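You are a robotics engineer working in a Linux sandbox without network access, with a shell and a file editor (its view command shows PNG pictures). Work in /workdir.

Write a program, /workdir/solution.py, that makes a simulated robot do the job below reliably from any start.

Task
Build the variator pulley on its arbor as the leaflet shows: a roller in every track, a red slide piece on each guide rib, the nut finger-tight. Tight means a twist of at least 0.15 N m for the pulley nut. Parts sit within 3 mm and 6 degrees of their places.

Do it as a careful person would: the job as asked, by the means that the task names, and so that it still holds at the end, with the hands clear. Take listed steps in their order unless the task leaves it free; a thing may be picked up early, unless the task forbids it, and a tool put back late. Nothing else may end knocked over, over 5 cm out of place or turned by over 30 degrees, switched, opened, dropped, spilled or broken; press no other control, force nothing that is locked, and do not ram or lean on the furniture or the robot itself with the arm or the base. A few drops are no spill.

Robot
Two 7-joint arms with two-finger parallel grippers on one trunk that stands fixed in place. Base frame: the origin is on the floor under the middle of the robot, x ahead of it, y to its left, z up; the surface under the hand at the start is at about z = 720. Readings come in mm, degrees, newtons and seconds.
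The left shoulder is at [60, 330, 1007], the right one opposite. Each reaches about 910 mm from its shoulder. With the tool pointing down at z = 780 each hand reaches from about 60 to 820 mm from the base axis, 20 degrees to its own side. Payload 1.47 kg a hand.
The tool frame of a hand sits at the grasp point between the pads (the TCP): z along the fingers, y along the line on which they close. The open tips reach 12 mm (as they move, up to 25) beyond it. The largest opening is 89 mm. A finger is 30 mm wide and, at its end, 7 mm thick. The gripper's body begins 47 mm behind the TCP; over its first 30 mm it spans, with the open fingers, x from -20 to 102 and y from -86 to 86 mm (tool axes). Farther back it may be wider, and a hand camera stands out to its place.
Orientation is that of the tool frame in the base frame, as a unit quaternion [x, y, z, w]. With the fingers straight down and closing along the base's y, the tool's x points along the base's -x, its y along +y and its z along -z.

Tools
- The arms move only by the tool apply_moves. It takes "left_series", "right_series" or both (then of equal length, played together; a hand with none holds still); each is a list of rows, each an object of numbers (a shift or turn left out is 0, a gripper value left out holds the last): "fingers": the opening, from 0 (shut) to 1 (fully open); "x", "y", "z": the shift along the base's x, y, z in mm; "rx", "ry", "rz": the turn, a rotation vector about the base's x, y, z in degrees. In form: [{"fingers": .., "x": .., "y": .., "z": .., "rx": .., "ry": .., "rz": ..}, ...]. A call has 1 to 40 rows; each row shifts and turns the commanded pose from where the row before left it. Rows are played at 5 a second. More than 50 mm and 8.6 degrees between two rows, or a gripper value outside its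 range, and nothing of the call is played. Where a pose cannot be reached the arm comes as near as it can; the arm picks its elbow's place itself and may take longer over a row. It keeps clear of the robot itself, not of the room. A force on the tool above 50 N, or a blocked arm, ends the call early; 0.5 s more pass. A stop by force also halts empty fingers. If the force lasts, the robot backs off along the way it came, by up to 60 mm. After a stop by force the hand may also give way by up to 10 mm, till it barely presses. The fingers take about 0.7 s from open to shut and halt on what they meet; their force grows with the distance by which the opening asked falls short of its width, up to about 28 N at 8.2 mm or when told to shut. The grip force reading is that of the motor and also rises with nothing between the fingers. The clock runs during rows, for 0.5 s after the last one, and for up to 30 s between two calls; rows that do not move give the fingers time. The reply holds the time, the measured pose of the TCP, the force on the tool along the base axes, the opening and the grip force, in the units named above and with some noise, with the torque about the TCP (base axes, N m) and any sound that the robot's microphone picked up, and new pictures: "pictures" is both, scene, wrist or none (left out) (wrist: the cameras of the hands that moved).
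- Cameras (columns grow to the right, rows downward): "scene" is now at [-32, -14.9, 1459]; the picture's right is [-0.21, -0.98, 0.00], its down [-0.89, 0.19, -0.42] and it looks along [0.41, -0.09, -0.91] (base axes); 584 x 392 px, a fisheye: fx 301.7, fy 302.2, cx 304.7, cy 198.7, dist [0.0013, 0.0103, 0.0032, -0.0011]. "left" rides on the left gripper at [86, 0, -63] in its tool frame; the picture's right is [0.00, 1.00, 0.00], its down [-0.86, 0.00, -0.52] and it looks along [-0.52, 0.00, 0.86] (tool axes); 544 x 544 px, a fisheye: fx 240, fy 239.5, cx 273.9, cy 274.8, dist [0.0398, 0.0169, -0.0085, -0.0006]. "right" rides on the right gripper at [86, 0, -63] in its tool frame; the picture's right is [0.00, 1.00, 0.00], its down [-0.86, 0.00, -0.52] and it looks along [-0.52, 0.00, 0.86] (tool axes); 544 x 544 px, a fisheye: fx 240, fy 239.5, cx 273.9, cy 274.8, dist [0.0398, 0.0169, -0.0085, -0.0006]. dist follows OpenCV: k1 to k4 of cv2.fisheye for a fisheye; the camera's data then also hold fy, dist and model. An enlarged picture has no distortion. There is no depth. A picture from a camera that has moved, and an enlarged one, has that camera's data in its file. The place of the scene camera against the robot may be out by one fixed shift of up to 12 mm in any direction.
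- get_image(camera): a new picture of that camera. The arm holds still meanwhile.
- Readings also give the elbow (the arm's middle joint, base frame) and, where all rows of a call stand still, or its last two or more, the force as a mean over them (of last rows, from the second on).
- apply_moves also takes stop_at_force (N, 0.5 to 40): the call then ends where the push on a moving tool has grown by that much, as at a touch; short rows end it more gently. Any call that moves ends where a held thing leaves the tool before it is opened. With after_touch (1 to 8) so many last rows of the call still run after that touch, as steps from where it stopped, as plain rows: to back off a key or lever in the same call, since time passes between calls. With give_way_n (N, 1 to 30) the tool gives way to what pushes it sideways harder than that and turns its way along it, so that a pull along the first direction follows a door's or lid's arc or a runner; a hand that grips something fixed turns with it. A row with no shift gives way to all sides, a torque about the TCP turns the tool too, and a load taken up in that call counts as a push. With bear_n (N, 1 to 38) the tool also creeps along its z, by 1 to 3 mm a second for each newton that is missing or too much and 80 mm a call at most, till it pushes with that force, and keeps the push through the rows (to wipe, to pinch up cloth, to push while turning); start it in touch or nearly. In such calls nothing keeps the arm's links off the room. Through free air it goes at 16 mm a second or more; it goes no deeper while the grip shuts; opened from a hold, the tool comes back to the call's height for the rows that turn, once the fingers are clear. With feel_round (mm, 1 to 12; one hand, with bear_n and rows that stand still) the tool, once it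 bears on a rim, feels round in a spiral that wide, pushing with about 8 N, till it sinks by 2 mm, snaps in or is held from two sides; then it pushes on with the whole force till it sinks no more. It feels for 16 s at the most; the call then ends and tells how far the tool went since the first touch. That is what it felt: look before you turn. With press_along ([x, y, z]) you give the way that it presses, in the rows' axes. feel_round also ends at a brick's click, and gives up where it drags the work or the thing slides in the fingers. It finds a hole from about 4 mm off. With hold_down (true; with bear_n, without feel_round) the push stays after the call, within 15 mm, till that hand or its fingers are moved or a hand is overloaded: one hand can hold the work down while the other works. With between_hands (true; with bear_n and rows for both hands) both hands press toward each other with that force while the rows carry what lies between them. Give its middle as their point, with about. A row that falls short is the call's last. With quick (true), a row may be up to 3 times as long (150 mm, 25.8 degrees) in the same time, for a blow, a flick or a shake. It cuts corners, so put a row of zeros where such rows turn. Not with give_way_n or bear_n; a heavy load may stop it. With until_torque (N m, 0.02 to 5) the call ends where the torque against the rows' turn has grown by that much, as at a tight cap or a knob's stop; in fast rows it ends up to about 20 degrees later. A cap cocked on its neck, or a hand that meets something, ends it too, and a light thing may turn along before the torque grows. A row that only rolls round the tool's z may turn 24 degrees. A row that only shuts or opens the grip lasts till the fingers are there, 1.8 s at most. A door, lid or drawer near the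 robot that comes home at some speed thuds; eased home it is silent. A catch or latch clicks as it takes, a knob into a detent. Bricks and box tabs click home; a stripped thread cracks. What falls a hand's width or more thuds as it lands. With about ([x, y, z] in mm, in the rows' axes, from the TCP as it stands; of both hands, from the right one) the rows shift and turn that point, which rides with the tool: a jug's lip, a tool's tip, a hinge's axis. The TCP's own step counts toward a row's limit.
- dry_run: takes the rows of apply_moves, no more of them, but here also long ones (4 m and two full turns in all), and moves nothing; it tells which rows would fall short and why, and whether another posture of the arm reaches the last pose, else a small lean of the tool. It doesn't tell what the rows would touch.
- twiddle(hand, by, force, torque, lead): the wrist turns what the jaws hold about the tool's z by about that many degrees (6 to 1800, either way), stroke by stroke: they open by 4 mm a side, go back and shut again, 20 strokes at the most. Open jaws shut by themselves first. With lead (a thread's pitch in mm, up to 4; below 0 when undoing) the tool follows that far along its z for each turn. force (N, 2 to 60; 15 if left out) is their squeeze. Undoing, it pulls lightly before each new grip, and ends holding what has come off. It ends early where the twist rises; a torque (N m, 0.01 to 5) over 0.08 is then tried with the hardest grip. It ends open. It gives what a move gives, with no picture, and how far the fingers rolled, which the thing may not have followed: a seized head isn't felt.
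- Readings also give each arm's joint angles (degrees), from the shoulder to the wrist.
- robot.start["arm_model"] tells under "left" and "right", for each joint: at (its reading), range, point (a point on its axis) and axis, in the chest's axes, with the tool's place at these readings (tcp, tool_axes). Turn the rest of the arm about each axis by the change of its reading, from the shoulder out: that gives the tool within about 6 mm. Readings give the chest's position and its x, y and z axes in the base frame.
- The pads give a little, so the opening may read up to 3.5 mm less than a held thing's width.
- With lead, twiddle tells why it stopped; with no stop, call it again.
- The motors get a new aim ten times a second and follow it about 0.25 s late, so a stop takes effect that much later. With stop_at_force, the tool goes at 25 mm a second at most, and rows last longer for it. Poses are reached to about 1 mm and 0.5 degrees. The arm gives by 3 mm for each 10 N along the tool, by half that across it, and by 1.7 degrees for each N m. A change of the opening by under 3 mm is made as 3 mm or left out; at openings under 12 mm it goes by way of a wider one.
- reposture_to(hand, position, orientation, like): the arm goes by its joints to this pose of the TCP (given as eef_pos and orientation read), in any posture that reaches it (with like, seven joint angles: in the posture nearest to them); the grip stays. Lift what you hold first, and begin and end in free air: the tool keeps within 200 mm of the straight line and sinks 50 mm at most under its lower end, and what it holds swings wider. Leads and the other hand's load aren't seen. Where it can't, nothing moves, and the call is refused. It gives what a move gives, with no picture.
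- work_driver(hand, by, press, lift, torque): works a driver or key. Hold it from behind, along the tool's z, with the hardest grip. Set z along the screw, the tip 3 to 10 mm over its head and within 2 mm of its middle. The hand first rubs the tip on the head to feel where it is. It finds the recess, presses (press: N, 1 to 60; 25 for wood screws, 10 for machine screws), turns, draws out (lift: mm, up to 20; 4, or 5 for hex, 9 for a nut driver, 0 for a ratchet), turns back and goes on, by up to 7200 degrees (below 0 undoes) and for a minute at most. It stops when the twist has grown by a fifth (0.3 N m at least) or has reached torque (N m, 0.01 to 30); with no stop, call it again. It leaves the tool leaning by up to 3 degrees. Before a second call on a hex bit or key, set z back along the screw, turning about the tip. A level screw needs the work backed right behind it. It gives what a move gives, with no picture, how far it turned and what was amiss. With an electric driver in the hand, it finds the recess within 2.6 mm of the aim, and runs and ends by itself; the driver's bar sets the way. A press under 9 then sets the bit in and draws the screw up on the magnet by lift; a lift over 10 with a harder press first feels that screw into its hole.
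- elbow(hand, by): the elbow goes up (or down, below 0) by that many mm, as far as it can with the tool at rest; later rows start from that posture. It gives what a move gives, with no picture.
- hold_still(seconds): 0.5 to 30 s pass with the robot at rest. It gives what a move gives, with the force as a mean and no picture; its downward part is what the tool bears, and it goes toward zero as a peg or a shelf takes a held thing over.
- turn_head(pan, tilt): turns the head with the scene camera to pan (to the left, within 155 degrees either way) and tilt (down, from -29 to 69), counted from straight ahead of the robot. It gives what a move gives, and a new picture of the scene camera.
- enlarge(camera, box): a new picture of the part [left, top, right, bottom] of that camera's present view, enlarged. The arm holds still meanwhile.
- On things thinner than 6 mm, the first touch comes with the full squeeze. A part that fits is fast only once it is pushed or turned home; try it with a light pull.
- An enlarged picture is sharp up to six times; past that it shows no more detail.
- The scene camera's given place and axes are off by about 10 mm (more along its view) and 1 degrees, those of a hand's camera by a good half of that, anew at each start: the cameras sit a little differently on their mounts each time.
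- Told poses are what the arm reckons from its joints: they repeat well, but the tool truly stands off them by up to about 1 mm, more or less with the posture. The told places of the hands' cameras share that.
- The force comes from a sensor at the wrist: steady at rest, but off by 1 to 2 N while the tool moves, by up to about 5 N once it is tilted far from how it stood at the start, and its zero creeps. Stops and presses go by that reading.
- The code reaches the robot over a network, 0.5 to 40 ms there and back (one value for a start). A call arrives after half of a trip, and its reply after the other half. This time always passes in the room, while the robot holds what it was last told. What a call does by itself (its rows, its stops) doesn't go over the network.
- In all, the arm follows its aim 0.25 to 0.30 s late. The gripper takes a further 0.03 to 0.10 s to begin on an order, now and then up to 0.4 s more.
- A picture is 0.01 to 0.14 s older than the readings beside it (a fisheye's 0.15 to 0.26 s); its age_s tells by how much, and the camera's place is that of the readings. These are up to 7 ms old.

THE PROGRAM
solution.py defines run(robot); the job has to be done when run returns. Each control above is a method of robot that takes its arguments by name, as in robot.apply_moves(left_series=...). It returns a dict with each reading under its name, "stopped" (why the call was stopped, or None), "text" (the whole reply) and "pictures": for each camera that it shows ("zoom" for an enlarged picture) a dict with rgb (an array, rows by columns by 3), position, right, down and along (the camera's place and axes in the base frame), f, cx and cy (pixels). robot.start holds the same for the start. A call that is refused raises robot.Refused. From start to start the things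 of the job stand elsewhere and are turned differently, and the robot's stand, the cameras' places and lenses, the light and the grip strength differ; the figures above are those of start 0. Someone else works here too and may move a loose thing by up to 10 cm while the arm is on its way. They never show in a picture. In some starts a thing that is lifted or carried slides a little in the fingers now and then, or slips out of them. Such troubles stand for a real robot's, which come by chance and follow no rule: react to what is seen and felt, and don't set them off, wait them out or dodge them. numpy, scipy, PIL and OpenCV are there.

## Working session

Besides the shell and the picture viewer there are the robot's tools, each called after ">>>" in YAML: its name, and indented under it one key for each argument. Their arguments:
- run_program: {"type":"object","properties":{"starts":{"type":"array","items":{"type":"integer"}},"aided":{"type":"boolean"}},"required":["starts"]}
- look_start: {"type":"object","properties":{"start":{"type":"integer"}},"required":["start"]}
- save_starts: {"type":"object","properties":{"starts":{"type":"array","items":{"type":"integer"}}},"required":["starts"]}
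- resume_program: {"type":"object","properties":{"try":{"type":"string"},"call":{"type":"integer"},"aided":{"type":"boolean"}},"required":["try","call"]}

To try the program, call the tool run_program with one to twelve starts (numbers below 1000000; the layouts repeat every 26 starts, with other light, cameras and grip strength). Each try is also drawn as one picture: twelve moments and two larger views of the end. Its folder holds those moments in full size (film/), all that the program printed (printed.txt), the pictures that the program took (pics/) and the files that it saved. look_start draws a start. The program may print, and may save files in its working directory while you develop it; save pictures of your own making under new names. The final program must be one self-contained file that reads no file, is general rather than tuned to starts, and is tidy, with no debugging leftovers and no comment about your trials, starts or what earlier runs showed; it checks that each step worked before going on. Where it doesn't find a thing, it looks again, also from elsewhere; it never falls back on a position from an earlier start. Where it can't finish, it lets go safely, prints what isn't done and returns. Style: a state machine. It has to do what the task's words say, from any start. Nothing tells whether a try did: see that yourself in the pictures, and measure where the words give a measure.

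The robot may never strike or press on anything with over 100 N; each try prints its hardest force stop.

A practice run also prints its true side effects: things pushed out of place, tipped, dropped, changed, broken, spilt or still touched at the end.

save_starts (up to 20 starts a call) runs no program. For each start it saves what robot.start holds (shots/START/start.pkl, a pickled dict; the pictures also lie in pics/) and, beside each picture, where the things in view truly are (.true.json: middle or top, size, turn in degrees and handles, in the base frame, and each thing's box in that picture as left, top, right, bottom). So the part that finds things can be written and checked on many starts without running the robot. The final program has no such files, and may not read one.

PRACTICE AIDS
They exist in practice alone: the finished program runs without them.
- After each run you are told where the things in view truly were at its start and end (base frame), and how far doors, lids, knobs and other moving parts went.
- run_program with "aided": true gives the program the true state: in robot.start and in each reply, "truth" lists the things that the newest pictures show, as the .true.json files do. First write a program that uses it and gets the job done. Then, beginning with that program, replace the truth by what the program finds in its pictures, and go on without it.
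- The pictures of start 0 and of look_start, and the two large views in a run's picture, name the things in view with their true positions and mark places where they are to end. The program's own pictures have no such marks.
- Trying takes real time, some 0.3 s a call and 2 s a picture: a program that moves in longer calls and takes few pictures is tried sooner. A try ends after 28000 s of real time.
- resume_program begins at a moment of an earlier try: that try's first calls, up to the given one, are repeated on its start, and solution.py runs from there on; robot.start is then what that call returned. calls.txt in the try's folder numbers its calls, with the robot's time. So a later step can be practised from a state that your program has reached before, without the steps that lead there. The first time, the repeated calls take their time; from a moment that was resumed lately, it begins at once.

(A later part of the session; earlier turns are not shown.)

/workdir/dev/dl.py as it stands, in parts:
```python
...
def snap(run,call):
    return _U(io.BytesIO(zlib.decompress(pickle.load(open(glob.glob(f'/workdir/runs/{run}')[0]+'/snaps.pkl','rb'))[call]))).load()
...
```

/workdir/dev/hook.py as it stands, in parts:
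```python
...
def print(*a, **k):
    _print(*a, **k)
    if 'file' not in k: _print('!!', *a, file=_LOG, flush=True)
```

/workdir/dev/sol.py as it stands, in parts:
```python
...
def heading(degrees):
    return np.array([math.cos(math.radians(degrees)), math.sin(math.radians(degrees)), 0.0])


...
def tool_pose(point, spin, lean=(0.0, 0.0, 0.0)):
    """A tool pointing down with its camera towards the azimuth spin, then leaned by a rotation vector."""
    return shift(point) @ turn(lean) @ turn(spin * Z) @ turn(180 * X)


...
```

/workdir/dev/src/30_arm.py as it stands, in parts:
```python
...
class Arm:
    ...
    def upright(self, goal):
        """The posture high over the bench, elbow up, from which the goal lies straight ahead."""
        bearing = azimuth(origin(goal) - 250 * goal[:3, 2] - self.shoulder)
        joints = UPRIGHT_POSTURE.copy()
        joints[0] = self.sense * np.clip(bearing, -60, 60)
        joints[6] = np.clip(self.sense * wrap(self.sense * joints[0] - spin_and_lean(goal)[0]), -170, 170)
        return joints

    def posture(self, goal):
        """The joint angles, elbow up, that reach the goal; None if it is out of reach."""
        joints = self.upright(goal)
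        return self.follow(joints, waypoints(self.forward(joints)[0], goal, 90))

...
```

```bash
cd /workdir; for s in 0 22 24; do echo S$s; grep -E "sight nut" runs/025_start$s/log.txt | cut -c1-120; grep twiddle runs/025_start$s/moves.txt | awk '{print $1}' | while read n; do dev/mv 025_start$s $n $n J| cut -c1-260; done; done; dev/lg 025_start5 90 134 | grep -E "plan|put" | cut -c1-200; dev/mv 025_start5 112 120 J| cut -c1-220; grep "^==" runs/025_start*/log.txt | grep -E "call (0|10) " | cut -c1-100 | grep SURVEY;  for s in 0 2 11 22 24; do grep "^==" runs/025_start$s/log.txt | tail -1; stat -c %y runs/025_start$s/v001.pkl; done
```

```text
S0
   sight nut [692.5 -101.1 809.8] tilt 0.9 yaw 92.2 d[-0.09 0.03 7.84] r[0.1 0.9 0.0] score 0.65
   sight nut [692.7 -101.1 809.7] tilt 0.7 yaw 91.8 d[-0.08 -0.02 7.76] r[-0.3 0.4 -0.3] score 0.56
   sight nut [692.4 -101.4 802.0] tilt 0.6 yaw 78.2 d[0.09 0.16 0.05] r[0.7 0.3 -14.1] score 0.61
622 939.0 twiddle right {hand=right,by=1440,torque=0.25,lead=1.25} -> [692.8,-100.9,834.3] [-0.3,-0.4,0.4] [0.07,-0.06,0.0] 29.2 0.1 [36.2,51.8,-27.5,66.9,23.9,66.4,167.1] fingers rolled=1210.0 | strokes=7
623 1013.2 twiddle right {hand=right,by=1200,torque=0.25,lead=1.25} -> [692.4,-101.1,831.0] [-0.1,-0.4,0.2] [0.09,-0.01,-0.01] 29.2 0.1 [16.4,49.5,5.6,66.4,-4.6,64.8,5.3] fingers rolled=943.0 | strokes=8 | stopped=the twist at the wrist rose to the torque aske
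S22
   sight nut [660.4 133.1 808.2] tilt 0.5 yaw -79.1 d[0.09 0.03 7.45] r[-0.3 -0.2 0.1] score 0.70
   sight nut [660.6 133.5 808.6] tilt 0.5 yaw -78.6 d[0.13 -0.07 7.47] r[-0.1 -0.4 0.5] score 0.53
582 914.0 twiddle left {hand=left,by=1440,torque=0.25,lead=1.25} -> [661.1,133.4,833.4] [-0.1,-0.1,-0.5] [0.03,0.01,0.01] 29.0 0.1 [-3.1,42.7,29.1,83.5,-23.3,59.2,-147.1] fingers rolled=1120.0 | strokes=7
583 973.4 twiddle left {hand=left,by=1200,torque=0.25,lead=1.25} -> [660.8,133.4,830.6] [0.0,-0.3,-0.4] [0.07,0.03,0.02] 29.0 0.1 [-7.5,45.2,35.8,82.8,-28.8,60.9,-164.5] fingers rolled=920.0 | strokes=6
S24
   sight nut [615.4 209.8 807.2] tilt 0.3 yaw 115.3 d[0.07 -0.17 7.58] r[0.2 -0.1 -0.1] score 0.70
   sight nut [615.3 209.9 807.1] tilt 0.5 yaw 115.6 d[0.17 -0.03 7.78] r[0.5 -0.3 0.2] score 0.57
   sight nut [614.9 210.0 800.8] tilt 1.1 yaw 118.5 d[0.27 0.37 1.06] r[1.0 -0.3 3.1] score 0.57
   sight nut [615.0 209.9 801.1] tilt 1.0 yaw 119.2 d[0.09 0.25 1.28] r[1.1 -0.1 3.8] score 0.46
613 987.7 twiddle left {hand=left,by=1440,torque=0.25,lead=1.25} -> [615.7,208.4,836.5] [-0.1,0.8,-0.2] [-0.13,0.0,0.0] 29.0 0.1 [-19.8,33.5,38.1,101.2,-25.5,54.6,-175.4] fingers rolled=1100.0 | strokes=7
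614 1054.0 twiddle left {hand=left,by=1200,torque=0.25,lead=1.25} -> [615.8,207.7,841.4] [-0.5,0.7,0.4] [-0.12,-0.01,0.0] 0.0 22.4 [7.5,27.0,5.8,102.2,-3.8,51.1,-3.2] fingers rolled=747.0 | strokes=6 | stopped=the grip shut on nothing
630 1084.1 twiddle left {hand=left,by=-120,torque=0.25,lead=-1.25} -> [615.7,210.0,829.9] [-0.2,0.5,-0.2] [-0.08,-0.02,0.0] 29.0 0.1 [17.8,27.9,-6.4,103.0,4.0,49.4,71.1] fingers rolled=-1.0 | strokes=2 | stopped=the twist at the wrist rose to the torque asked 
631 1095.2 twiddle left {hand=left,by=1440,torque=0.25,lead=1.25} -> [615.8,210.1,829.9] [-0.1,0.7,0.0] [-0.11,-0.02,0.0] 29.0 0.0 [17.3,27.9,-5.8,102.9,3.6,49.5,67.5] fingers rolled=1.0 | strokes=2 | stopped=the twist at the wrist rose to the torque asked for
plan right steel sleeve w 20 seat pick [477.5 -376.3 750.3] spin -13 lean 34@-13 put [668.1 -148.5 790.9] spin -139 lean 52@41 part in tool [-2.24 0. 23.61]
put True [676.9 -116.2 791.0] spin 108 lean 53@-72
put False [486.1 -8.3 754.6] spin -13 lean 36@167
plan right steel sleeve w 20 seat pick [466.9 -374.7 750.4] spin -12 lean 30@-12 put [668.4 -148.3 799.7] spin -139 lean 60@41 part in tool [ 8.66 0. 27.79]
112 reposture_to REFUSED it found no way there; nothing moved
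113 reposture_to REFUSED it found no way there; nothing moved
114 reposture_to REFUSED it found no way there; nothing moved
115 reposture_to REFUSED it found no way there; nothing moved
116 199.3 right {saf=2,rows=40,sum=[0.0,0.0,-159.6,0.0,0.0,0.0],f=[]} -> [477.3,-376.0,750.1] [0.4,-0.9,0.8] [0.12,0.07,0.08] 19.5 27.1 [-143.1,-29.8,135.2,159.8,-20.1,-38.1,35.0] stopped in row 34 (right hand)=the force
117 200.3 right {rows=1,sum=[0.0,0.0,0.0,0.0,0.0,0.0],f=[26.5]} -> [477.3,-376.1,750.1] [0.8,-1.0,0.2] [0.13,0.1,0.08] 26.9 0.1 [-143.1,-29.8,135.2,159.8,-20.1,-38.1,35.0]
118 201.4 right {rows=3,sum=[-0.0,-0.1,25.0,0.0,0.0,0.0],f=[]} -> [477.6,-376.0,775.0] [0.7,-1.0,0.1] [0.13,0.09,0.08] 26.9 0.0 [-138.5,-22.1,130.1,161.5,-20.0,-32.2,31.9]
119 203.3 right {rows=3,sum=[-0.0,0.1,104.9,-0.0,0.0,0.0],f=[]} -> [477.3,-376.1,880.6] [0.5,-0.3,-0.2] [0.05,0.05,0.04] 26.9 0.0 [-93.9,-25.1,70.0,147.1,-98.5,-27.3,103.1]
120 204.5 right {rows=1,sum=[0.0,0.0,0.0,0.0,0.0,0.0],f=[88.8]} -> [477.5,-376.3,880.2] [0.6,-0.9,0.0] [0.11,0.08,0.07] 88.5 0.1 [-93.9,-25.3,70.2,147.0,-98.6,-27.0,103.2]
runs/025_start0/log.txt:== SURVEY washer 0 call 10 clock 15.1 real 16
runs/025_start11/log.txt:== SURVEY washer 0 call 10 clock 15.1 real 15
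runs/025_start12/log.txt:== SURVEY washer 0 call 10 clock 15.2 real 15
runs/025_start18/log.txt:== SURVEY washer 0 call 10 clock 15.2 real 16
runs/025_start2/log.txt:== SURVEY washer 0 call 10 clock 15.1 real 15
runs/025_start22/log.txt:== SURVEY washer 0 call 10 clock 15.2 real 15
runs/025_start24/log.txt:== SURVEY washer 0 call 10 clock 15.1 real 15
runs/025_start5/log.txt:== SURVEY washer 0 call 10 clock 11.1 real 12
== WITHDRAW None call 633 clock 1023.7 real 1355
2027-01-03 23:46:48.724149022 +0000
== RECOVER ramp plate 12 call 519 clock 758.5 real 885
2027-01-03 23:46:31.051546502 +0000
== RECOVER nut 14 call 665 clock 1056.2 real 1271
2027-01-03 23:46:30.834174696 +0000
== TIGHTEN nut 14 call 564 clock 817.7 real 986
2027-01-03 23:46:51.984538074 +0000
== WITHDRAW None call 641 clock 1105.4 real 1458
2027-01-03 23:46:30.966830161 +0000
```

```bash
cd /workdir; dev/mv 025_start5 100 111 J| sed -E 's/\] \[[^]]*\] \[[^]]*\]/]/' | cut -c1-200; dev/mv 025_start22 584 586 J | cut -c1-200; dev/py <<'E'
j=snap('025_start5',10); a=j.arms[1]; print(a.limits.T)
for p,s,l,az in (((477.5,-376.3,880),-13,34,-13),((477.5,-376.3,750),-13,34,-13),((668,-148,880),-139,52,41),((677,-116,880),108,53,-72)):
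    g=tool_pose(p,s,l*np.cross(heading(az),Z)); print(a.upright(g),a.posture(g))
E
```

```text
101 152.5 right {rows=4,sum=[140.7,17.1,-0.1,-0.1,-0.1,0.0],f=[]} -> [578.5,-393.2,864.1] 88.9 0.0 [-10.6,16.9,4.0,113.2,-1.6,50.2,-102.9]
102 153.5 hold_still right {seconds=0.5} -> [577.6,-393.8,863.6] 88.9 0.1 [-10.8,16.7,4.0,113.6,-1.4,49.7,-103.0]
104 182.0 reposture_to right  -> [478.0,-376.2,880.2] 88.9 0.0 [-25.9,-13.8,18.9,163.6,-11.1,-4.7,18.0]
105 184.3 right {rows=3,sum=[0.0,0.0,-105.7,-0.0,-0.0,-0.0],f=[25.0]} -> [478.4,-376.7,774.3] 25.0 0.1 [-138.9,-22.0,130.9,161.3,-18.8,-31.7,31.0]
106 186.6 right {saf=4,rows=9,sum=[-0.3,0.1,-24.0,0.0,-0.0,0.0],f=[]} -> [478.3,-376.5,750.1] 25.0 0.1 [-142.9,-29.6,135.2,159.6,-19.7,-37.4,34.8]
107 188.4 right {rows=1,sum=[0.0,0.0,0.0,0.0,0.0,0.0],f=[0.0]} -> [477.4,-376.3,750.3] 19.5 26.8 [-142.8,-29.6,135.1,159.7,-19.7,-37.5,34.7]
108 189.5 right {rows=3,sum=[0.0,0.0,25.0,0.0,0.0,0.0],f=[]} -> [477.4,-376.2,774.7] 19.5 27.1 [-138.1,-22.1,130.0,161.5,-19.4,-31.7,31.6]
109 191.5 right {rows=3,sum=[0.0,-0.0,104.9,0.0,-0.1,0.0],f=[]} -> [477.5,-375.7,879.6] 19.5 26.3 [-101.1,11.7,114.5,146.4,102.2,-23.8,-86.9]
110 reposture_to REFUSED it found no way there; nothing moved
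111 reposture_to REFUSED it found no way there; nothing moved
584 974.4 left {rows=1,sum=[0.0,0.0,0.0,0.0,0.0,0.0],f=[40.0]} -> [660.8,133.4,830.6] [-0.1,-0.6,-0.6] [0.1,0.02,0.02] 40.3 0.2 [-7.5,45.2,35.8,82.8,-28.8,60.9,-164.5]
585 975.5 left {rows=3,sum=[-0.1,-0.2,25.0,0.0,0.0,0.0],f=[]} -> [660.6,133.7,856.2] [0.1,-0.7,-0.9] [0.11,0.05,0.02] 40.3 0.0 [-7.9,43.3,36.7,81.8,-27.6,63.7,-165.2]
[[-175. -116. -175.   -3. -175.  -95. -175.]
 [ 175.  118.  175.  181.  175.  178.  175.]]
[ -3.02  -8.     0.   126.     0.    62.     9.98] [-26.35 -13.71  16.82 163.06 -22.23  -4.18  26.86]
[ -3.02  -8.     0.   126.     0.    62.     9.98] [ 13.61  23.07 -16.34 160.66   1.88 -36.14  11.54]
[  6.55  -8.     0.   126.     0.    62.   145.55] [  1.53  23.35  15.66 113.24 102.72  15.81  55.92]
[ 36.03  -8.     0.   126.     0.    62.   -71.97] [ 40.27  55.91  -8.85  59.05 -42.96  85.77 -62.4 ]
```

```bash
cd /workdir; grep -n -A14 "== CHECK sliding" runs/025_start12/log.txt | grep -v leads | cut -c1-150; echo; grep -E "^(!!|== (PICK|DRAW))|plan |sight roller|locate arbor" runs/025_start18/log.txt | cut -c1-175 | sed -n '1,7p;14,40p'; echo;  grep -E "^(!!)|plan |locate nut.*score 0.[3-9]" runs/025_start11/log.txt | cut -c1-175 | tail -22
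```

```text
116:== CHECK sliding pulley 2 call 162 clock 250.3 real 315
117-   view 40 call 166 [684. -77. 784.]
118-   view 41 call 169 [684. -77. 784.]
119-   track arbor [683.9 -77.7 719.8] tilt 0.1 yaw -15.9 d[0.16 -0.64 0.38] r[-0.0 0.1 -0.0] score 0.29
120-   view 42 call 172 [684. -77. 768.]
121-   view 43 call 175 [684. -77. 768.]
122-   locate arbor [671. -72. 731.] [703.9 -107.7 713.4] tilt 0.1 yaw 170.6 score 0.04 t 0.4
123-   view 44 call 178 [ 660. -160.  728.]
125-   view 45 call 181 [ 667. -104.  731.]
126-   view 46 call 184 [ 667. -104.  731.]
127-   locate arbor [670. -71. 731.] [690.9 -104.0 718.0] tilt 0.2 yaw -3.8 score 0.05 t 0.4
128-   view 47 call 187 [ 500. -160.  728.]
130-   view 48 call 190 [660.   0. 728.]

   locate arbor [752.   5. 731.] [758.6 -6.1 719.4] tilt 0.2 yaw 112.1 score 0.44 t 0.4
== DRAW_ARBOR washer 0 call 45 clock 61.3 real 61
   locate arbor [755. -10. 731.] [758.4 -5.9 720.1] tilt 0.2 yaw 112.0 score 0.42 t 0.4
!! draw_arbor: the fingers stand 0.0 mm apart instead of 11.8
== DRAW_ARBOR washer 0 call 58 clock 79.7 real 77
   locate arbor [698.  -5. 731.] [696.6 -0.6 720.6] tilt 0.2 yaw 111.2 score 0.38 t 0.4
   locate arbor [701.   1. 731.] [696.0 0.5 719.4] tilt 0.3 yaw 111.5 score 0.54 t 0.4
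   plan right steel sleeve w 20 seat pick [728.6 -139.0 766.8] spin -124 lean 0@-174 put [663.0 -18.4 802.1] spin 88 lean 0@58 part in tool [ 0.    0.   24.09] t 1.4
== PICK steel sleeve 1 call 169 clock 260.4 real 329
   plan left sliding pulley w 31.15 seat pick [558.6 275.8 765.9] spin -68 lean 17@-18 put [660.1 -16.0 806.4] spin -37 lean 0@107 part in tool [ 3.5  -0.   43.19] t 0.1
== PICK sliding pulley 2 call 199 clock 323.6 real 389
   plan right roller w 13 seat pick [592.3 -127.8 764.8] spin -27 lean 6@-117 put [679.5 3.5 811.5] spin 53 lean 20@53 part in tool [-10.5    0.    28.15] t 0.8
== PICK roller 3 call 231 clock 369.6 real 442
   sight roller [677.5 1.8 778.8] tilt 89.9 yaw 54.9 d[-0.02 0.32 -0.17] r[-0.2 2.2 2.8] score 0.43
   plan right roller w 13 seat pick [676.8 -137.7 764.2] spin 11 lean 0@-79 put [653.5 6.6 813.1] spin -67 lean 0@-157 part in tool [ 0.    0.   28.15] t 0.8
== PICK roller 4 call 263 clock 410.4 real 490
   sight roller [654.2 5.9 783.7] tilt 38.5 yaw 4.0 d[1.30 4.76 -0.47] r[-35.6 -46.4 -96.6] score 0.76
   sight roller [654.0 6.0 783.6] tilt 38.6 yaw 0.1 d[1.30 4.86 -0.46] r[-34.3 -48.0 -99.3] score 0.69
!! check: the roller is 5.0 mm and 51 degrees off its place
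   plan None t 0.8
!! plan: there is no way to take the roller
   plan right roller w 13 seat pick [597.2 -291.0 763.8] spin 10 lean 0@-80 put [654.2 6.3 813.4] spin 112 lean 0@22 part in tool [ 3.5  -0.   28.15] t 0.8
== PICK roller 4 call 306 clock 472.3 real 561
!! insert: the roller does not go in
!! insert: the roller does not go in
!! built 4

   plan right slide piece w 13 STAGE pick [592.7 61.2 749.5] spin 106 lean 51@106 put [385.0 14.5 752.4] spin 90 lean 23@-90 part in tool [-9.07  0.   28.89] t 0.8
   plan left slide piece w 13 seat pick [385.2 -3.5 755.2] spin 90 lean 1@76 put [668.2 188.8 815.8] spin -145 lean 0@-51 part in tool [ 0.    0.   27.55] t 0.8
   plan left ramp plate w 36 seat pick [709.2 425.6 762.8] spin 41 lean 0@2 put [635.0 165.1 814.6] spin -68 lean 0@-20 part in tool [ 0.    0.   27.04] t 0.2
   plan left washer w 26 seat pick [700.7 14.3 757.0] spin -82 lean 6@-75 put [636.7 166.5 825.5] spin -149 lean 6@-148 part in tool [ 0.    0.   20.44] t 1.1
   locate nut [ 511. -124.  744.] [512.3 -112.8 729.3] tilt 7.7 yaw 17.3 score 0.64 t 2.9
   locate nut [ 514. -101.  732.] [512.3 -112.8 729.3] tilt 7.7 yaw 17.3 score 0.64 t 2.6
   plan left nut w 19.1 seat pick [513.5 -116.2 756.2] spin 17 lean 8@110 put [634.6 165.2 835.2] spin 68 lean 0@66 part in tool [ 0.   0.  27.1] t 0.2
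!! pick: the fingers stand 18.8 mm apart instead of 19.1
   locate nut [ 524. -214.  732.] [522.6 -219.0 719.8] tilt 0.3 yaw 56.0 score 0.62 t 2.9
   locate nut [ 518. -231.  732.] [522.6 -219.0 719.8] tilt 0.3 yaw 56.0 score 0.62 t 2.9
   locate nut [ 536. -227.  732.] [522.6 -219.0 719.8] tilt 0.3 yaw 56.0 score 0.62 t 3.1
   plan left nut w 19.1 seat pick [515.2 -218.4 749.1] spin 176 lean 10@-5 put [637.4 172.1 837.4] spin 68 lean 10@-112 part in tool [-2.21  0.   30.11] t 0.2
!! pick: the left arm stopped: stopped in row 3 (left hand): the held thing left the tool; the commanded pose is now the measured one
   locate nut [405. -78. 732.] [408.8 -74.2 731.6] tilt 104.7 yaw 24.5 score 0.47 t 2.9
   locate nut [424. -79. 732.] [408.8 -74.2 731.6] tilt 104.7 yaw 24.6 score 0.47 t 2.9
   plan None t 0.2
!! plan: there is no way to take the nut
   locate nut [409. -78. 732.] [408.7 -74.4 731.4] tilt 103.8 yaw 23.7 score 0.45 t 3.1
   locate nut [392. -77. 732.] [408.7 -74.4 731.4] tilt 103.8 yaw 23.7 score 0.46 t 3.0
   plan None t 0.2
!! plan: there is no way to take the nut
!! built 14
```

```bash
cd /workdir; wc -l dev/src/*; cat dev/mk dev/hook.py
```

```text
  127 dev/src/00_head.py
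   99 dev/src/10_mesh.py
  171 dev/src/15_parts.py
  190 dev/src/20_view.py
   64 dev/src/25_hand.py
  143 dev/src/27_find.py
   47 dev/src/28_relief.py
  249 dev/src/30_arm.py
  181 dev/src/35_bench.py
  154 dev/src/40_plan.py
  402 dev/src/50_job.py
    6 dev/src/60_run.py
 1833 total
#!/usr/bin/env python3
"""dev/mk [run call] [-e 'python code']: dev build with hooks, optionally resuming a snapshot"""
import sys,subprocess,pickle,base64
a=sys.argv[1:];extra=''
if '-e' in a: i=a.index('-e');extra=a[i+1];a=a[:i]
subprocess.run(['python3','/workdir/dev/build.py','/workdir/dev/rec.py','/workdir/dev/hook.py'],check=True)
with open('/workdir/solution.py','a') as f:
    if a: f.write('RESUME = %r\n'%base64.b64encode(pickle.load(open(f'/workdir/runs/{a[0]}/snaps.pkl','rb'))[int(a[1])]))
    if a: f.write('FIRST = %d\n'%int(a[-1]))
    f.write(extra+'\n')
compile(open('/workdir/solution.py').read(),'s','exec')
import io as _io, base64 as _b64, zlib as _zlib, traceback as _tb
_KINDS = {k.name: k for k in (*SMALL_PARTS, *BIG_THINGS)}
_R = [None]; _JOB = [None]
class _P(_pickle.Pickler):
    def persistent_id(s, o):
        if isinstance(o, Kind): return ('k', o.name)
        if isinstance(o, Seat): return ('s', SEATS.index(o))
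        if isinstance(o, Tap): return ('r',)
        if isinstance(o, State): return ('e', o.name)
        if isinstance(o, type) and o.__name__ in globals() and globals()[o.__name__] is o: return ('c', o.__name__)
        if isinstance(o, np.ndarray) and o.dtype == np.uint8 and o.ndim == 3: return ('i', o.shape)
class _U(_pickle.Unpickler):
    def persistent_load(s, p):
        return {'k': lambda: _KINDS[p[1]], 's': lambda: SEATS[p[1]], 'r': lambda: _R[0], 'e': lambda: State[p[1]], 'c': lambda: globals()[p[1]], 'i': lambda: np.zeros(p[1], np.uint8)}[p[0]]()
def _ps(p):
    return '[%.1f %.1f %.1f] tilt %.1f yaw %.1f' % (*p[:3, 3], angle(p[:3, 2], Z), azimuth(p[:, 0]))
def _ts(p):
    s, l = spin_and_lean(p)
    return '[%.1f %.1f %.1f] spin %.0f lean %.0f@%.0f' % (*p[:3, 3], s, np.linalg.norm(l), azimuth(p[:, 2]))
def _dp(a, b):
    d = inverse(a) @ b
    return 'd[%.2f %.2f %.2f] r[%.1f %.1f %.1f]' % (*d[:3, 3], *rotation_vector(d))
def _wrap(owner, name, after):
    old = owner[name] if isinstance(owner, dict) else getattr(owner, name)
    def new(*a, **k):
        t = _time.process_time(); r = old(*a, **k); after(r, _time.process_time() - t, *a); return r
    owner.__setitem__(name, new) if isinstance(owner, dict) else setattr(owner, name, new)
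_FITS = []
def _hooks():
    G = globals()
    _wrap(Arm, 'look', lambda v, t, arm, pts, *a: log('   view', save_view(v, arm=arm.name, P=np.array(pts), grey=v.grey, call=_R[0].n, state=_JOB[0].state.name), 'call', _R[0].n, np.round(pts[0])))
    _wrap(G, 'fit', lambda r, t, shape, pose, *a: _FITS.append((shape, pose, r)))
    _wrap(G, 'true_mount', lambda r, t, v, m: log('   mount', _dp(m, r[0]), '%.2f' % r[1]))
    _wrap(G, 'locate', lambda r, t, kind, point, *a: (log('   locate', kind.name, np.round(point), _ps(r.pose), 'score %.2f' % r.score, 't %.1f' % t), _FITS.clear()))
    _wrap(G, 'pose_in_hand', lambda r, t, kind, e, *a: (log('   in hand', kind.name, 'd', origin(r[0]) - origin(e), 'r', rotation_vector(r[0] @ inverse(e)), 'score %.2f' % r[1]), _FITS.clear()))
    _wrap(G, 'plan_carry', lambda c, t, *a: log('   plan', *((c.arm.name, c.thing.kind.name, 'w', c.grips.width, 'seat' if c.to_seat else 'STAGE', 'pick', _ts(c.pick), 'put', _ts(c.put), 'part in tool', origin(inverse(c.pick) @ c.thing.pose)) if c else (None,)), 't %.1f' % t))
    def fits(tag):
        def show(r, t, *a):
            for shape, pose, (p, sc) in _FITS[:2]: log('  ', tag, *[n for n, k in _KINDS.items() if k.shape is shape], _ps(p), _dp(pose, p), 'score %.2f' % sc)
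            _FITS.clear()
        return show
    _wrap(Bench, 'track_assembly', fits('track')); _wrap(Bench, 'sight', lambda r, t, b, s, *a: (_FITS.clear(), log('   sight', r.kind.name, _ps(r.pose), _dp(b.seat_pose(s), r.pose), 'score %.2f' % r.score))); _wrap(Bench, 'study', lambda *a: _FITS.clear()); _wrap(Bench, 'misfit', lambda r, *a: log('   misfit %.1f %.1f' % r))
    _wrap(Bench, 'note_leads', lambda r, t, b, v, *a: (v.tool is None and save_view(v, grey=v.grey, arm='head'), log('   leads', *['%s(%.0f,%.0f)%.1f' % (l.colour, *l.point[:2], l.likeness) for l in b.leads])))
    _wrap(Job, 'replan_put', lambda r, t, j: log('   put', j.carry.to_seat, _ts(j.carry.put)))
RESUME = None; STOP = lambda job: False; ON_RESUME = lambda job: None
def run(robot):
    robot = _R[0] = Tap(robot); _hooks()
    if RESUME:
        robot.n = FIRST
        job = _U(_io.BytesIO(_zlib.decompress(_b64.b64decode(RESUME)))).load()
        for arm in job.arms:
            if arm.name + '_eef_pos' in robot.start: arm.read(robot.start)
        _JOB[0] = job; ON_RESUME(job)
    else: job = _JOB[0] = Job(robot)
    snaps = {}; t0 = _time.time()
    try:
        while job.state is not State.DONE:
            b = _io.BytesIO(); _P(b).dump(job); snaps[robot.n] = _zlib.compress(b.getvalue()); _pickle.dump(snaps, open('snaps.pkl', 'wb'))
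            log('==', job.state.name, job.seat and '%s %d' % (job.seat.kind.name, SEATS.index(job.seat)), 'call', robot.n, 'clock', robot.clock, 'real %.0f' % (_time.time() - t0))
            if STOP(job) or _os.path.exists('/workdir/STOP'): break
            job.step()
    except Exception:
        log(_tb.format_exc()); print(_tb.format_exc()[-500:])
    print('built', len(job.bench.built))
_print = print
def print(*a, **k):
    _print(*a, **k)
    if 'file' not in k: _print('!!', *a, file=_LOG, flush=True)
```

```bash
cd /workdir; cat dev/src/50_job.py
```

```text
# ---------------------------------------------------------------- the job

PATIENCE, MOST_STEPS = 10, 300
EASY_REACH = 672.0
PECKS = [np.eye(4), np.eye(4), *[shift(0.6 * way) for way in (Y, -Y, X, -X)], turn(1.5 * Z), turn(-1.5 * Z),
         *[shift(1.2 * heading(a)) for a in (45, 225, 135, 315)]]


class Missing(Trouble):
    """The whole bench was searched in vain."""


class State(Enum):
    PREPARE = auto()
    SURVEY = auto()
    CHOOSE = auto()
    DRAW_ARBOR = auto()
    PLAN = auto()
    PICK = auto()
    SET_DOWN = auto()
    AIM = auto()
    INSERT = auto()
    TIGHTEN = auto()
    CHECK = auto()
    RECOVER = auto()
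    WITHDRAW = auto()
    DONE = auto()


class Job:
    """The state machine: each state is the method of its name, which returns the next state."""

    def __init__(self, robot):
        self.robot, self.bench = robot, Bench()
        self.arms = [Arm(robot, "left"), Arm(robot, "right")]
        self.arm, self.carry = self.arms[0], None
        self.surveyed = self.threaded = False
        self.state, self.troubles, self.steps = State.PREPARE, 0, 0

    def step(self):
        state = self.state
        try:
            self.state = getattr(self, state.name.lower())()
        except Trouble as trouble:
            print(f"{state.name.lower()}: {trouble}")
            self.troubles += 4 if isinstance(trouble, Missing) else 1
            self.state = State.DONE if state is State.WITHDRAW else State.RECOVER
        self.steps += 1
        if self.state is not State.DONE and (self.troubles > PATIENCE or self.steps > MOST_STEPS):
            self.state = State.WITHDRAW

    @property
    def seat(self):
        return next((seat for seat in SEATS if seat not in self.bench.built), None)

    # ---- states

    def prepare(self):
        for arm in sorted(self.arms, key=lambda arm: -abs(arm.pose[1, 3])):
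            arm.reposture(arm.posture(arm.home))
            arm.go(arm.home, opening=FULL_OPENING)
            arm.calibrate()
        return State.SURVEY

    def survey(self):
        self.glance()
        board = self.find(ROLLER_BOARD)
        self.find(PULLEY_BOARD)
        self.find(ARBOR)
        for tile in ((85, 70, 8), (-95, 70, 8), (-95, -80, 8), (85, -80, 8)):
            self.scan(place(board.pose, tile))
        self.surveyed = True
        return State.CHOOSE

    def choose(self):
        if self.seat is None:
            return State.WITHDRAW
        arbor = self.bench.one(ARBOR) or self.find(ARBOR)
        far = min(apart(arbor.middle, arm.shoulder) for arm in self.arms) > EASY_REACH + 13
        return State.DRAW_ARBOR if far else State.TIGHTEN if self.threaded else State.PLAN

    def draw_arbor(self):
        """Slides the arbor by its shaft to where a hand can stand upright over it."""
        arbor = self.find(ARBOR)
        arm, relief = self.arm, self.bench.relief()
        outwards = unit((arbor.middle - arm.shoulder) * [1, 1, 0])
        pick = Choices([arm], self.bench.relief(without=arbor), SHAFT_GRIPS, arbor.pose @ np.array(spins(ROUND))).best(arm)
        self.grasp(pick, SHAFT_GRIPS, relief)
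        arm.go(shift((EASY_REACH - apart(arbor.middle, arm.shoulder) - 4) * outwards) @ arm.pose, step=5)
        arm.go(shift(4 * outwards) @ arm.pose)
        self.let_go(40)
        arbor.pose = shift((origin(arm.pose) - origin(pick)) * [1, 1, 0]) @ arbor.pose
        self.find(ARBOR)
        return State.CHOOSE

    def plan(self):
        thing = self.find(self.seat.kind)
        self.carry = plan_carry(self.bench, sorted(self.arms, key=lambda arm: arm is not self.arm), thing, self.seat, self.troubles)
        if self.carry and self.carry.arm is not self.arm:
            thing = self.examine(thing.kind, thing.middle, self.carry.arm)
            self.carry = thing and plan_carry(self.bench, [self.arm], thing, self.seat, self.troubles)
        if not self.carry:
            self.bench.shelve(thing)
            raise Trouble(f"there is no way to take the {self.seat.kind.name}")
        return State.PICK

    def pick(self):
        arm, carry = self.arm, self.carry
        self.grasp(carry.pick, carry.grips, self.bench.relief())
        carry.in_hand = inverse(arm.pose) @ carry.thing.pose
        carry.in_hand[1, 3] = (inverse(carry.pick) @ carry.thing.pose)[1, 3]
        self.bench.things.remove(carry.thing)
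        self.rise()
        self.check_grip(carry.grips)
        return State.AIM if carry.to_seat else State.SET_DOWN

    def set_down(self):
        if not self.line_up([]):
            return State.SET_DOWN
        self.arm.go(raised(self.carry.put, 25), raised(self.carry.put, 7))
        self.lay_down(12)
        return State.CHOOSE

    def aim(self):
        """Measures the seat and the part in the hand. A big part hides the seat, so that is seen from the side first."""
        bench, arm, carry = self.bench, self.arm, self.carry
        middle = bench.one(ARBOR).middle
        if carry.thing.kind.big or angle(carry.put[:3, 2], -Z) > 25:
            views = self.views_of(middle, 230, 95, (0,))
        else:
            self.hover_over_put()
            views = [self.look([middle], 85)]
        if not bench.track_assembly(views):
            self.find(ARBOR)
            self.replan_put()
        elif self.line_up(views):
            return State.INSERT if carry.to_seat else State.SET_DOWN
        return State.AIM if carry.to_seat else State.SET_DOWN

    def insert(self):
        arm, carry, seat = self.arm, self.carry, self.seat
        target = self.bench.seat_pose(seat)
        frame = at(turn(azimuth(target[:, 0]) * Z), origin(target))
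        entry = height = seat.entry - ((carry.put @ carry.in_hand)[2, 3] - target[2, 3])
        arm.go(raised(carry.put, entry + 12))
        for peck in PECKS:
            put = frame @ peck @ inverse(frame) @ carry.put
            goal = raised(put, -2 * (seat.fall < 3))
            arm.go(raised(put, height + 4), step=8)
            if arm.feel(goal, 3) and seat.on_shaft and 2 < arm.pose[2, 3] - put[2, 3] < entry + 2:
                if arm.pose[2, 3] - put[2, 3] > entry - 6:
                    arm.feel_round()
                else:
                    arm.feel(goal, 8)
            height = arm.pose[2, 3] - put[2, 3]
            if height < 2:
                self.let_go(carry.grips.opening)
                self.threaded = seat.kind is NUT
                return State.CHOOSE if self.threaded else State.CHECK
            arm.go(raised(put, height + 8), step=8)
        raise Trouble(f"the {seat.kind.name} does not go in")

    def tighten(self):
        """Turns the nut down by its flats. After a failure it is first turned back to find the thread's start."""
        self.take_turn(self.handiest(self.bench.one(ARBOR).middle))
        arm, bench, self.threaded = self.arm, self.bench, False
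        nut, _ = self.sight()
        pose, relief = bench.upright_on_shaft(nut.pose), bench.relief()
        if distance(pose, nut.pose) > 2.5 or angle(nut.pose[:3, 2], Z) > 10:
            bench.things.insert(0, nut)
            raise Trouble("the nut does not sit on the thread")
        self.threaded = True
        self.grasp(Choices([arm], relief, TURNING_GRIPS, NUT.alike(pose)).best(arm), TURNING_GRIPS, relief)
        if self.troubles:
            arm.twiddle(-120)
        tight = arm.twiddle(1440) or arm.twiddle(1200)
        self.let_go(40)
        if not tight:
            raise Trouble("the nut has not come tight")
        return State.CHECK

    def check(self):
        bench, seat = self.bench, self.seat
        thing, views = self.sight()
        off, askew = bench.misfit(seat, thing.pose)
        if off > (1.5 if self.threaded else 2.5) or askew > 6:
            bench.things[:0] = [] if self.threaded else [thing]
            raise Trouble(f"the {seat.kind.name} is {off:.1f} mm and {askew:.0f} degrees off its place")
        bench.book(seat, thing)
        if not seat.on_shaft:
            bench.audit(views)
        self.troubles = 0
        return State.CHOOSE

    def recover(self):
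        """Gets the hand clear. A part that is still held is aimed anew or set down; a lost one is looked for."""
        arm, carry = self.arm, self.carry
        arm.aim = arm.pose
        if self.holding and not self.gripped(carry.grips):
            point = np.r_[(arm.pose @ carry.in_hand)[:2, 3], TABLE + 12]
            self.let_go(FULL_OPENING if arm.pose[2, 3] > CRUISE - 5 else carry.grips.opening)
            self.bench.leads.append(Lead(carry.thing.kind.colour, point, np.inf))
            self.scan(point)
        elif self.holding and carry.to_seat:
            carry.to_seat = self.troubles % 2 == 1
            self.rise()
            self.replan_put()
            return State.AIM if carry.to_seat else State.SET_DOWN
        else:
            self.lay_down(arm.pose[2, 3] - TABLE)
        return State.PREPARE if any(each.grey is None for each in self.arms) else State.CHOOSE if self.surveyed else State.SURVEY

    def withdraw(self):
        self.lay_down(self.arm.pose[2, 3] - TABLE)
        self.arm.travel(self.arm.home, self.bench.relief())
        return State.DONE

    # ---- looking

    def take_turn(self, arm):
        """One arm works while the other waits at the side."""
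        if arm is not self.arm:
            self.arm.travel(self.arm.home, self.bench.relief())
            self.arm = arm

    def handiest(self, point):
        """The arm to work at a point: the one that holds a part, or else the one nearest to it and to the arbor."""
        def cost(arm):
            arbor = self.bench.one(ARBOR)
            aloof = arbor is not None and apart(arbor.middle, arm.shoulder) > EASY_REACH + 25
            return max(apart(point, arm.shoulder), 770 * aloof, 680) + 5 * (arm is not self.arm)

        return self.arm if self.holding else min(self.arms, key=cost)

    def look(self, points, margin):
        view = self.arm.look(points, margin)
        view.load = Thing(self.carry.thing.kind, self.carry.in_hand) if self.holding else None
        return view

    def views_of(self, point, far, margin, sides, twist=0):
        """Pictures of a point from angles to either side, with the hand turned by about the twist."""
        arm, relief, views = self.arm, self.bench.relief(), []
        ahead = -0.05 if self.holding and self.carry.thing.kind.big else 0.36
        spin = spin_and_lean(self.carry.put if self.holding else arm.pose)[0] + twist + 70 * self.troubles
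        if not self.holding and arm.opening < FULL_OPENING - 5:
            arm.grip(FULL_OPENING)
        for pose in arm.vantages(point, far, ahead, sides, relief, spin):
            arm.travel(pose, relief)
            arm.rest_for()
            views.append(self.look([point], margin))
        return views

    def sight(self):
        """The part that was let go last as it lies at its seat, and the pictures that show it."""
        bench, seat, views = self.bench, self.seat, []
        for twist in (0, 90):
            views += self.views_of(place(bench.one(ARBOR).pose, (0, 0, 65)), 215, 70, (-20, 20), twist)
            if not bench.track_assembly(views):
                self.find(ARBOR)
                return self.sight()
            thing = bench.sight(seat, views)
            if thing.score > CERTAIN and np.less(bench.misfit(seat, thing.pose), (2, 5)).all():
                break
        if thing.score < SURE:
            bench.leads.append(Lead(seat.kind.colour, thing.middle, np.inf))
            raise Trouble(f"the {seat.kind.name} is not to be seen in its place")
        return thing, views

    def glance(self):
        """Leads on the big things, from the head."""
        lens = self.robot.turn_head(pan=0, tilt=50)["pictures"]["scene"]
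        pixels = fisheye_pixels(lens, place(inverse(told_pose(lens)), lattice([380, 950], [-600, 0, 600], [TABLE])))
        frame = np.r_[pixels.min(0), pixels.max(0)].round().astype(int).tolist()
        view = View(self.robot.enlarge(camera="scene", box=frame)["pictures"]["zoom"], np.eye(4))
        view.grey = grey_of([view])
        self.bench.note_leads(view, (ARBOR, ROLLER_BOARD), np.array([400, 0, TABLE]), 560)

    def scan(self, point):
        self.take_turn(self.handiest(point))
        for view in self.views_of(point, 330, 115, (0,)):
            self.bench.note_leads(view, BIG_THINGS + SMALL_PARTS, point, 125)

    def examine(self, kind, point, arm=None):
        """Looks closely at a point from two sides, and from two more in doubt. Returns the thing of that kind there, if any."""
        self.take_turn(arm or self.handiest(point))
        size, views = kind.shape.radius, []
        for twist in (0, 90):
            views += self.views_of(point, 200 + 1.1 * size, 45 + 0.8 * size, (-20, 20), twist)
            if not LIKELY < self.bench.study(views, kind, point) < (SURE if kind.level else CERTAIN):
                break
        if views and kind.colour == "wood":
            self.bench.note_leads(views[0], (PULLEY, PLATE), point, 190)
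        near = [thing for thing in self.bench.things if thing.kind is kind and thing.near(point)]
        return min(near, key=lambda thing: apart(thing.middle, point), default=None)

    def find(self, kind):
        """A thing of that kind, freshly seen: where one was, else where one was glimpsed, else anywhere."""
        bench = self.bench
        tiles = lattice([340, 500, 660, 820], spread(640, 160), [TABLE + 8])
        tiles = sorted(tiles, key=lambda tile: -apart(tile, origin(self.arm.pose)))
        for _ in range(80):
            leads = [lead for lead in bench.leads if lead.colour == kind.colour]
            if bench.one(kind):
                point = bench.one(kind).middle
            elif leads:
                lead = max(leads, key=bench.promise)
                bench.leads.remove(lead)
                point = lead.point
            elif tiles:
                self.scan(tiles.pop())
                continue
            else:
                break
            thing = self.examine(kind, point)
            if thing:
                return thing
        raise Missing(f"no {kind.name} is to be found")

    # ---- handling

    @property
    def holding(self):
        return self.carry is not None and self.carry.in_hand is not None

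    def grasp(self, pose, grips, relief):
        arm = self.arm
        if pose is None:
            raise Trouble("the hand cannot get there")
        arm.travel(arm.hover(pose), relief)
        arm.go(backed(pose, 40), backed(pose, 24), opening=grips.opening)
        arm.feel(pose, 4, step=3)
        if distance(arm.pose, pose) > 3:
            raise Trouble("a finger met something on the way down")
        arm.grip(0)
        self.check_grip(grips)

    def gripped(self, grips):
        return -3.6 < self.arm.opening - grips.width < 1.5 and self.arm.squeeze > 8

    def check_grip(self, grips):
        if not self.gripped(grips):
            raise Trouble(f"the fingers stand {self.arm.opening} mm apart instead of {grips.width}")

    def rise(self):
        arm = self.arm
        if arm.pose[2, 3] < CRUISE - 5:
            high = arm.hover(arm.aim)
            arm.go(raised(arm.aim, 25) if self.holding else backed(arm.aim, 25), step=9)
            arm.go(high)

    def let_go(self, opening):
        self.carry = None
        self.arm.grip(opening)
        self.rise()

    def lay_down(self, depth):
        """Lowers a held part until it touches, by that depth at most, and lets go."""
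        arm, carry = self.arm, self.carry
        if self.holding and self.gripped(carry.grips):
            arm.feel(raised(arm.aim, -depth), 2, step=1 if depth < 20 else 4)
            self.bench.things.insert(0, Thing(carry.thing.kind, arm.pose @ carry.in_hand))
        self.let_go(arm.opening + 7)

    def replan_put(self):
        """Chooses where to put the held part as it now sits in the hand: its seat, a free spot or where it lay."""
        arm, carry, relief = self.arm, self.carry, self.bench.relief()
        grips = Grips(carry.grips.width, inverse(carry.in_hand)[None], np.zeros(1))
        kind = carry.thing.kind
        places = [(to_seat, self.bench.targets(self.seat, to_seat, relief)) for to_seat in (True, False)[not carry.to_seat:]]
        for carry.to_seat, (poses, fall) in places + [(False, (kind.alike(carry.thing.pose), 20))]:
            on_bench = not carry.to_seat
            put = Choices([arm], relief, grips, poses, fall + 3 * on_bench, on_bench and not kind.big).best(arm)
            if put is not None:
                carry.put = put
                return
        raise Trouble(f"there is no way to put the {kind.name} down")

    def hover_over_put(self):
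        arm = self.arm
        high = arm.hover(self.carry.put)
        if distance(arm.pose, high) > 2 or len(waypoints(arm.pose, high)) > 1:
            arm.travel(high, self.bench.relief(), step=25)
            arm.rest_for()
        self.check_grip(self.carry.grips)

    def line_up(self, views):
        """Hovers over the place for the held part and measures its grip. Returns whether it can go down from there."""
        arm, carry, kind = self.arm, self.carry, self.carry.thing.kind
        self.hover_over_put()
        points = [place(arm.pose @ carry.in_hand, kind.shape.middle)]
        if carry.to_seat:
            points.append(origin(self.bench.seat_pose(self.seat)) + self.seat.entry * Z)
        view = arm.look(points, kind.shape.radius + 6)
        view.load = Thing(kind, *pose_in_hand(kind, carry.in_hand, view))
        if view.load.score > LIKELY:
            carry.in_hand = view.load.pose
        elif carry.to_seat:
            raise Trouble(f"the {kind.name} is not to be made out between the fingers")
        if carry.to_seat:
            self.bench.track_assembly([*views, view])
        self.replan_put()
        return len(waypoints(arm.pose, at(carry.put, origin(arm.pose)))) < 3 and apart(origin(arm.pose), origin(carry.put)) < 45
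```

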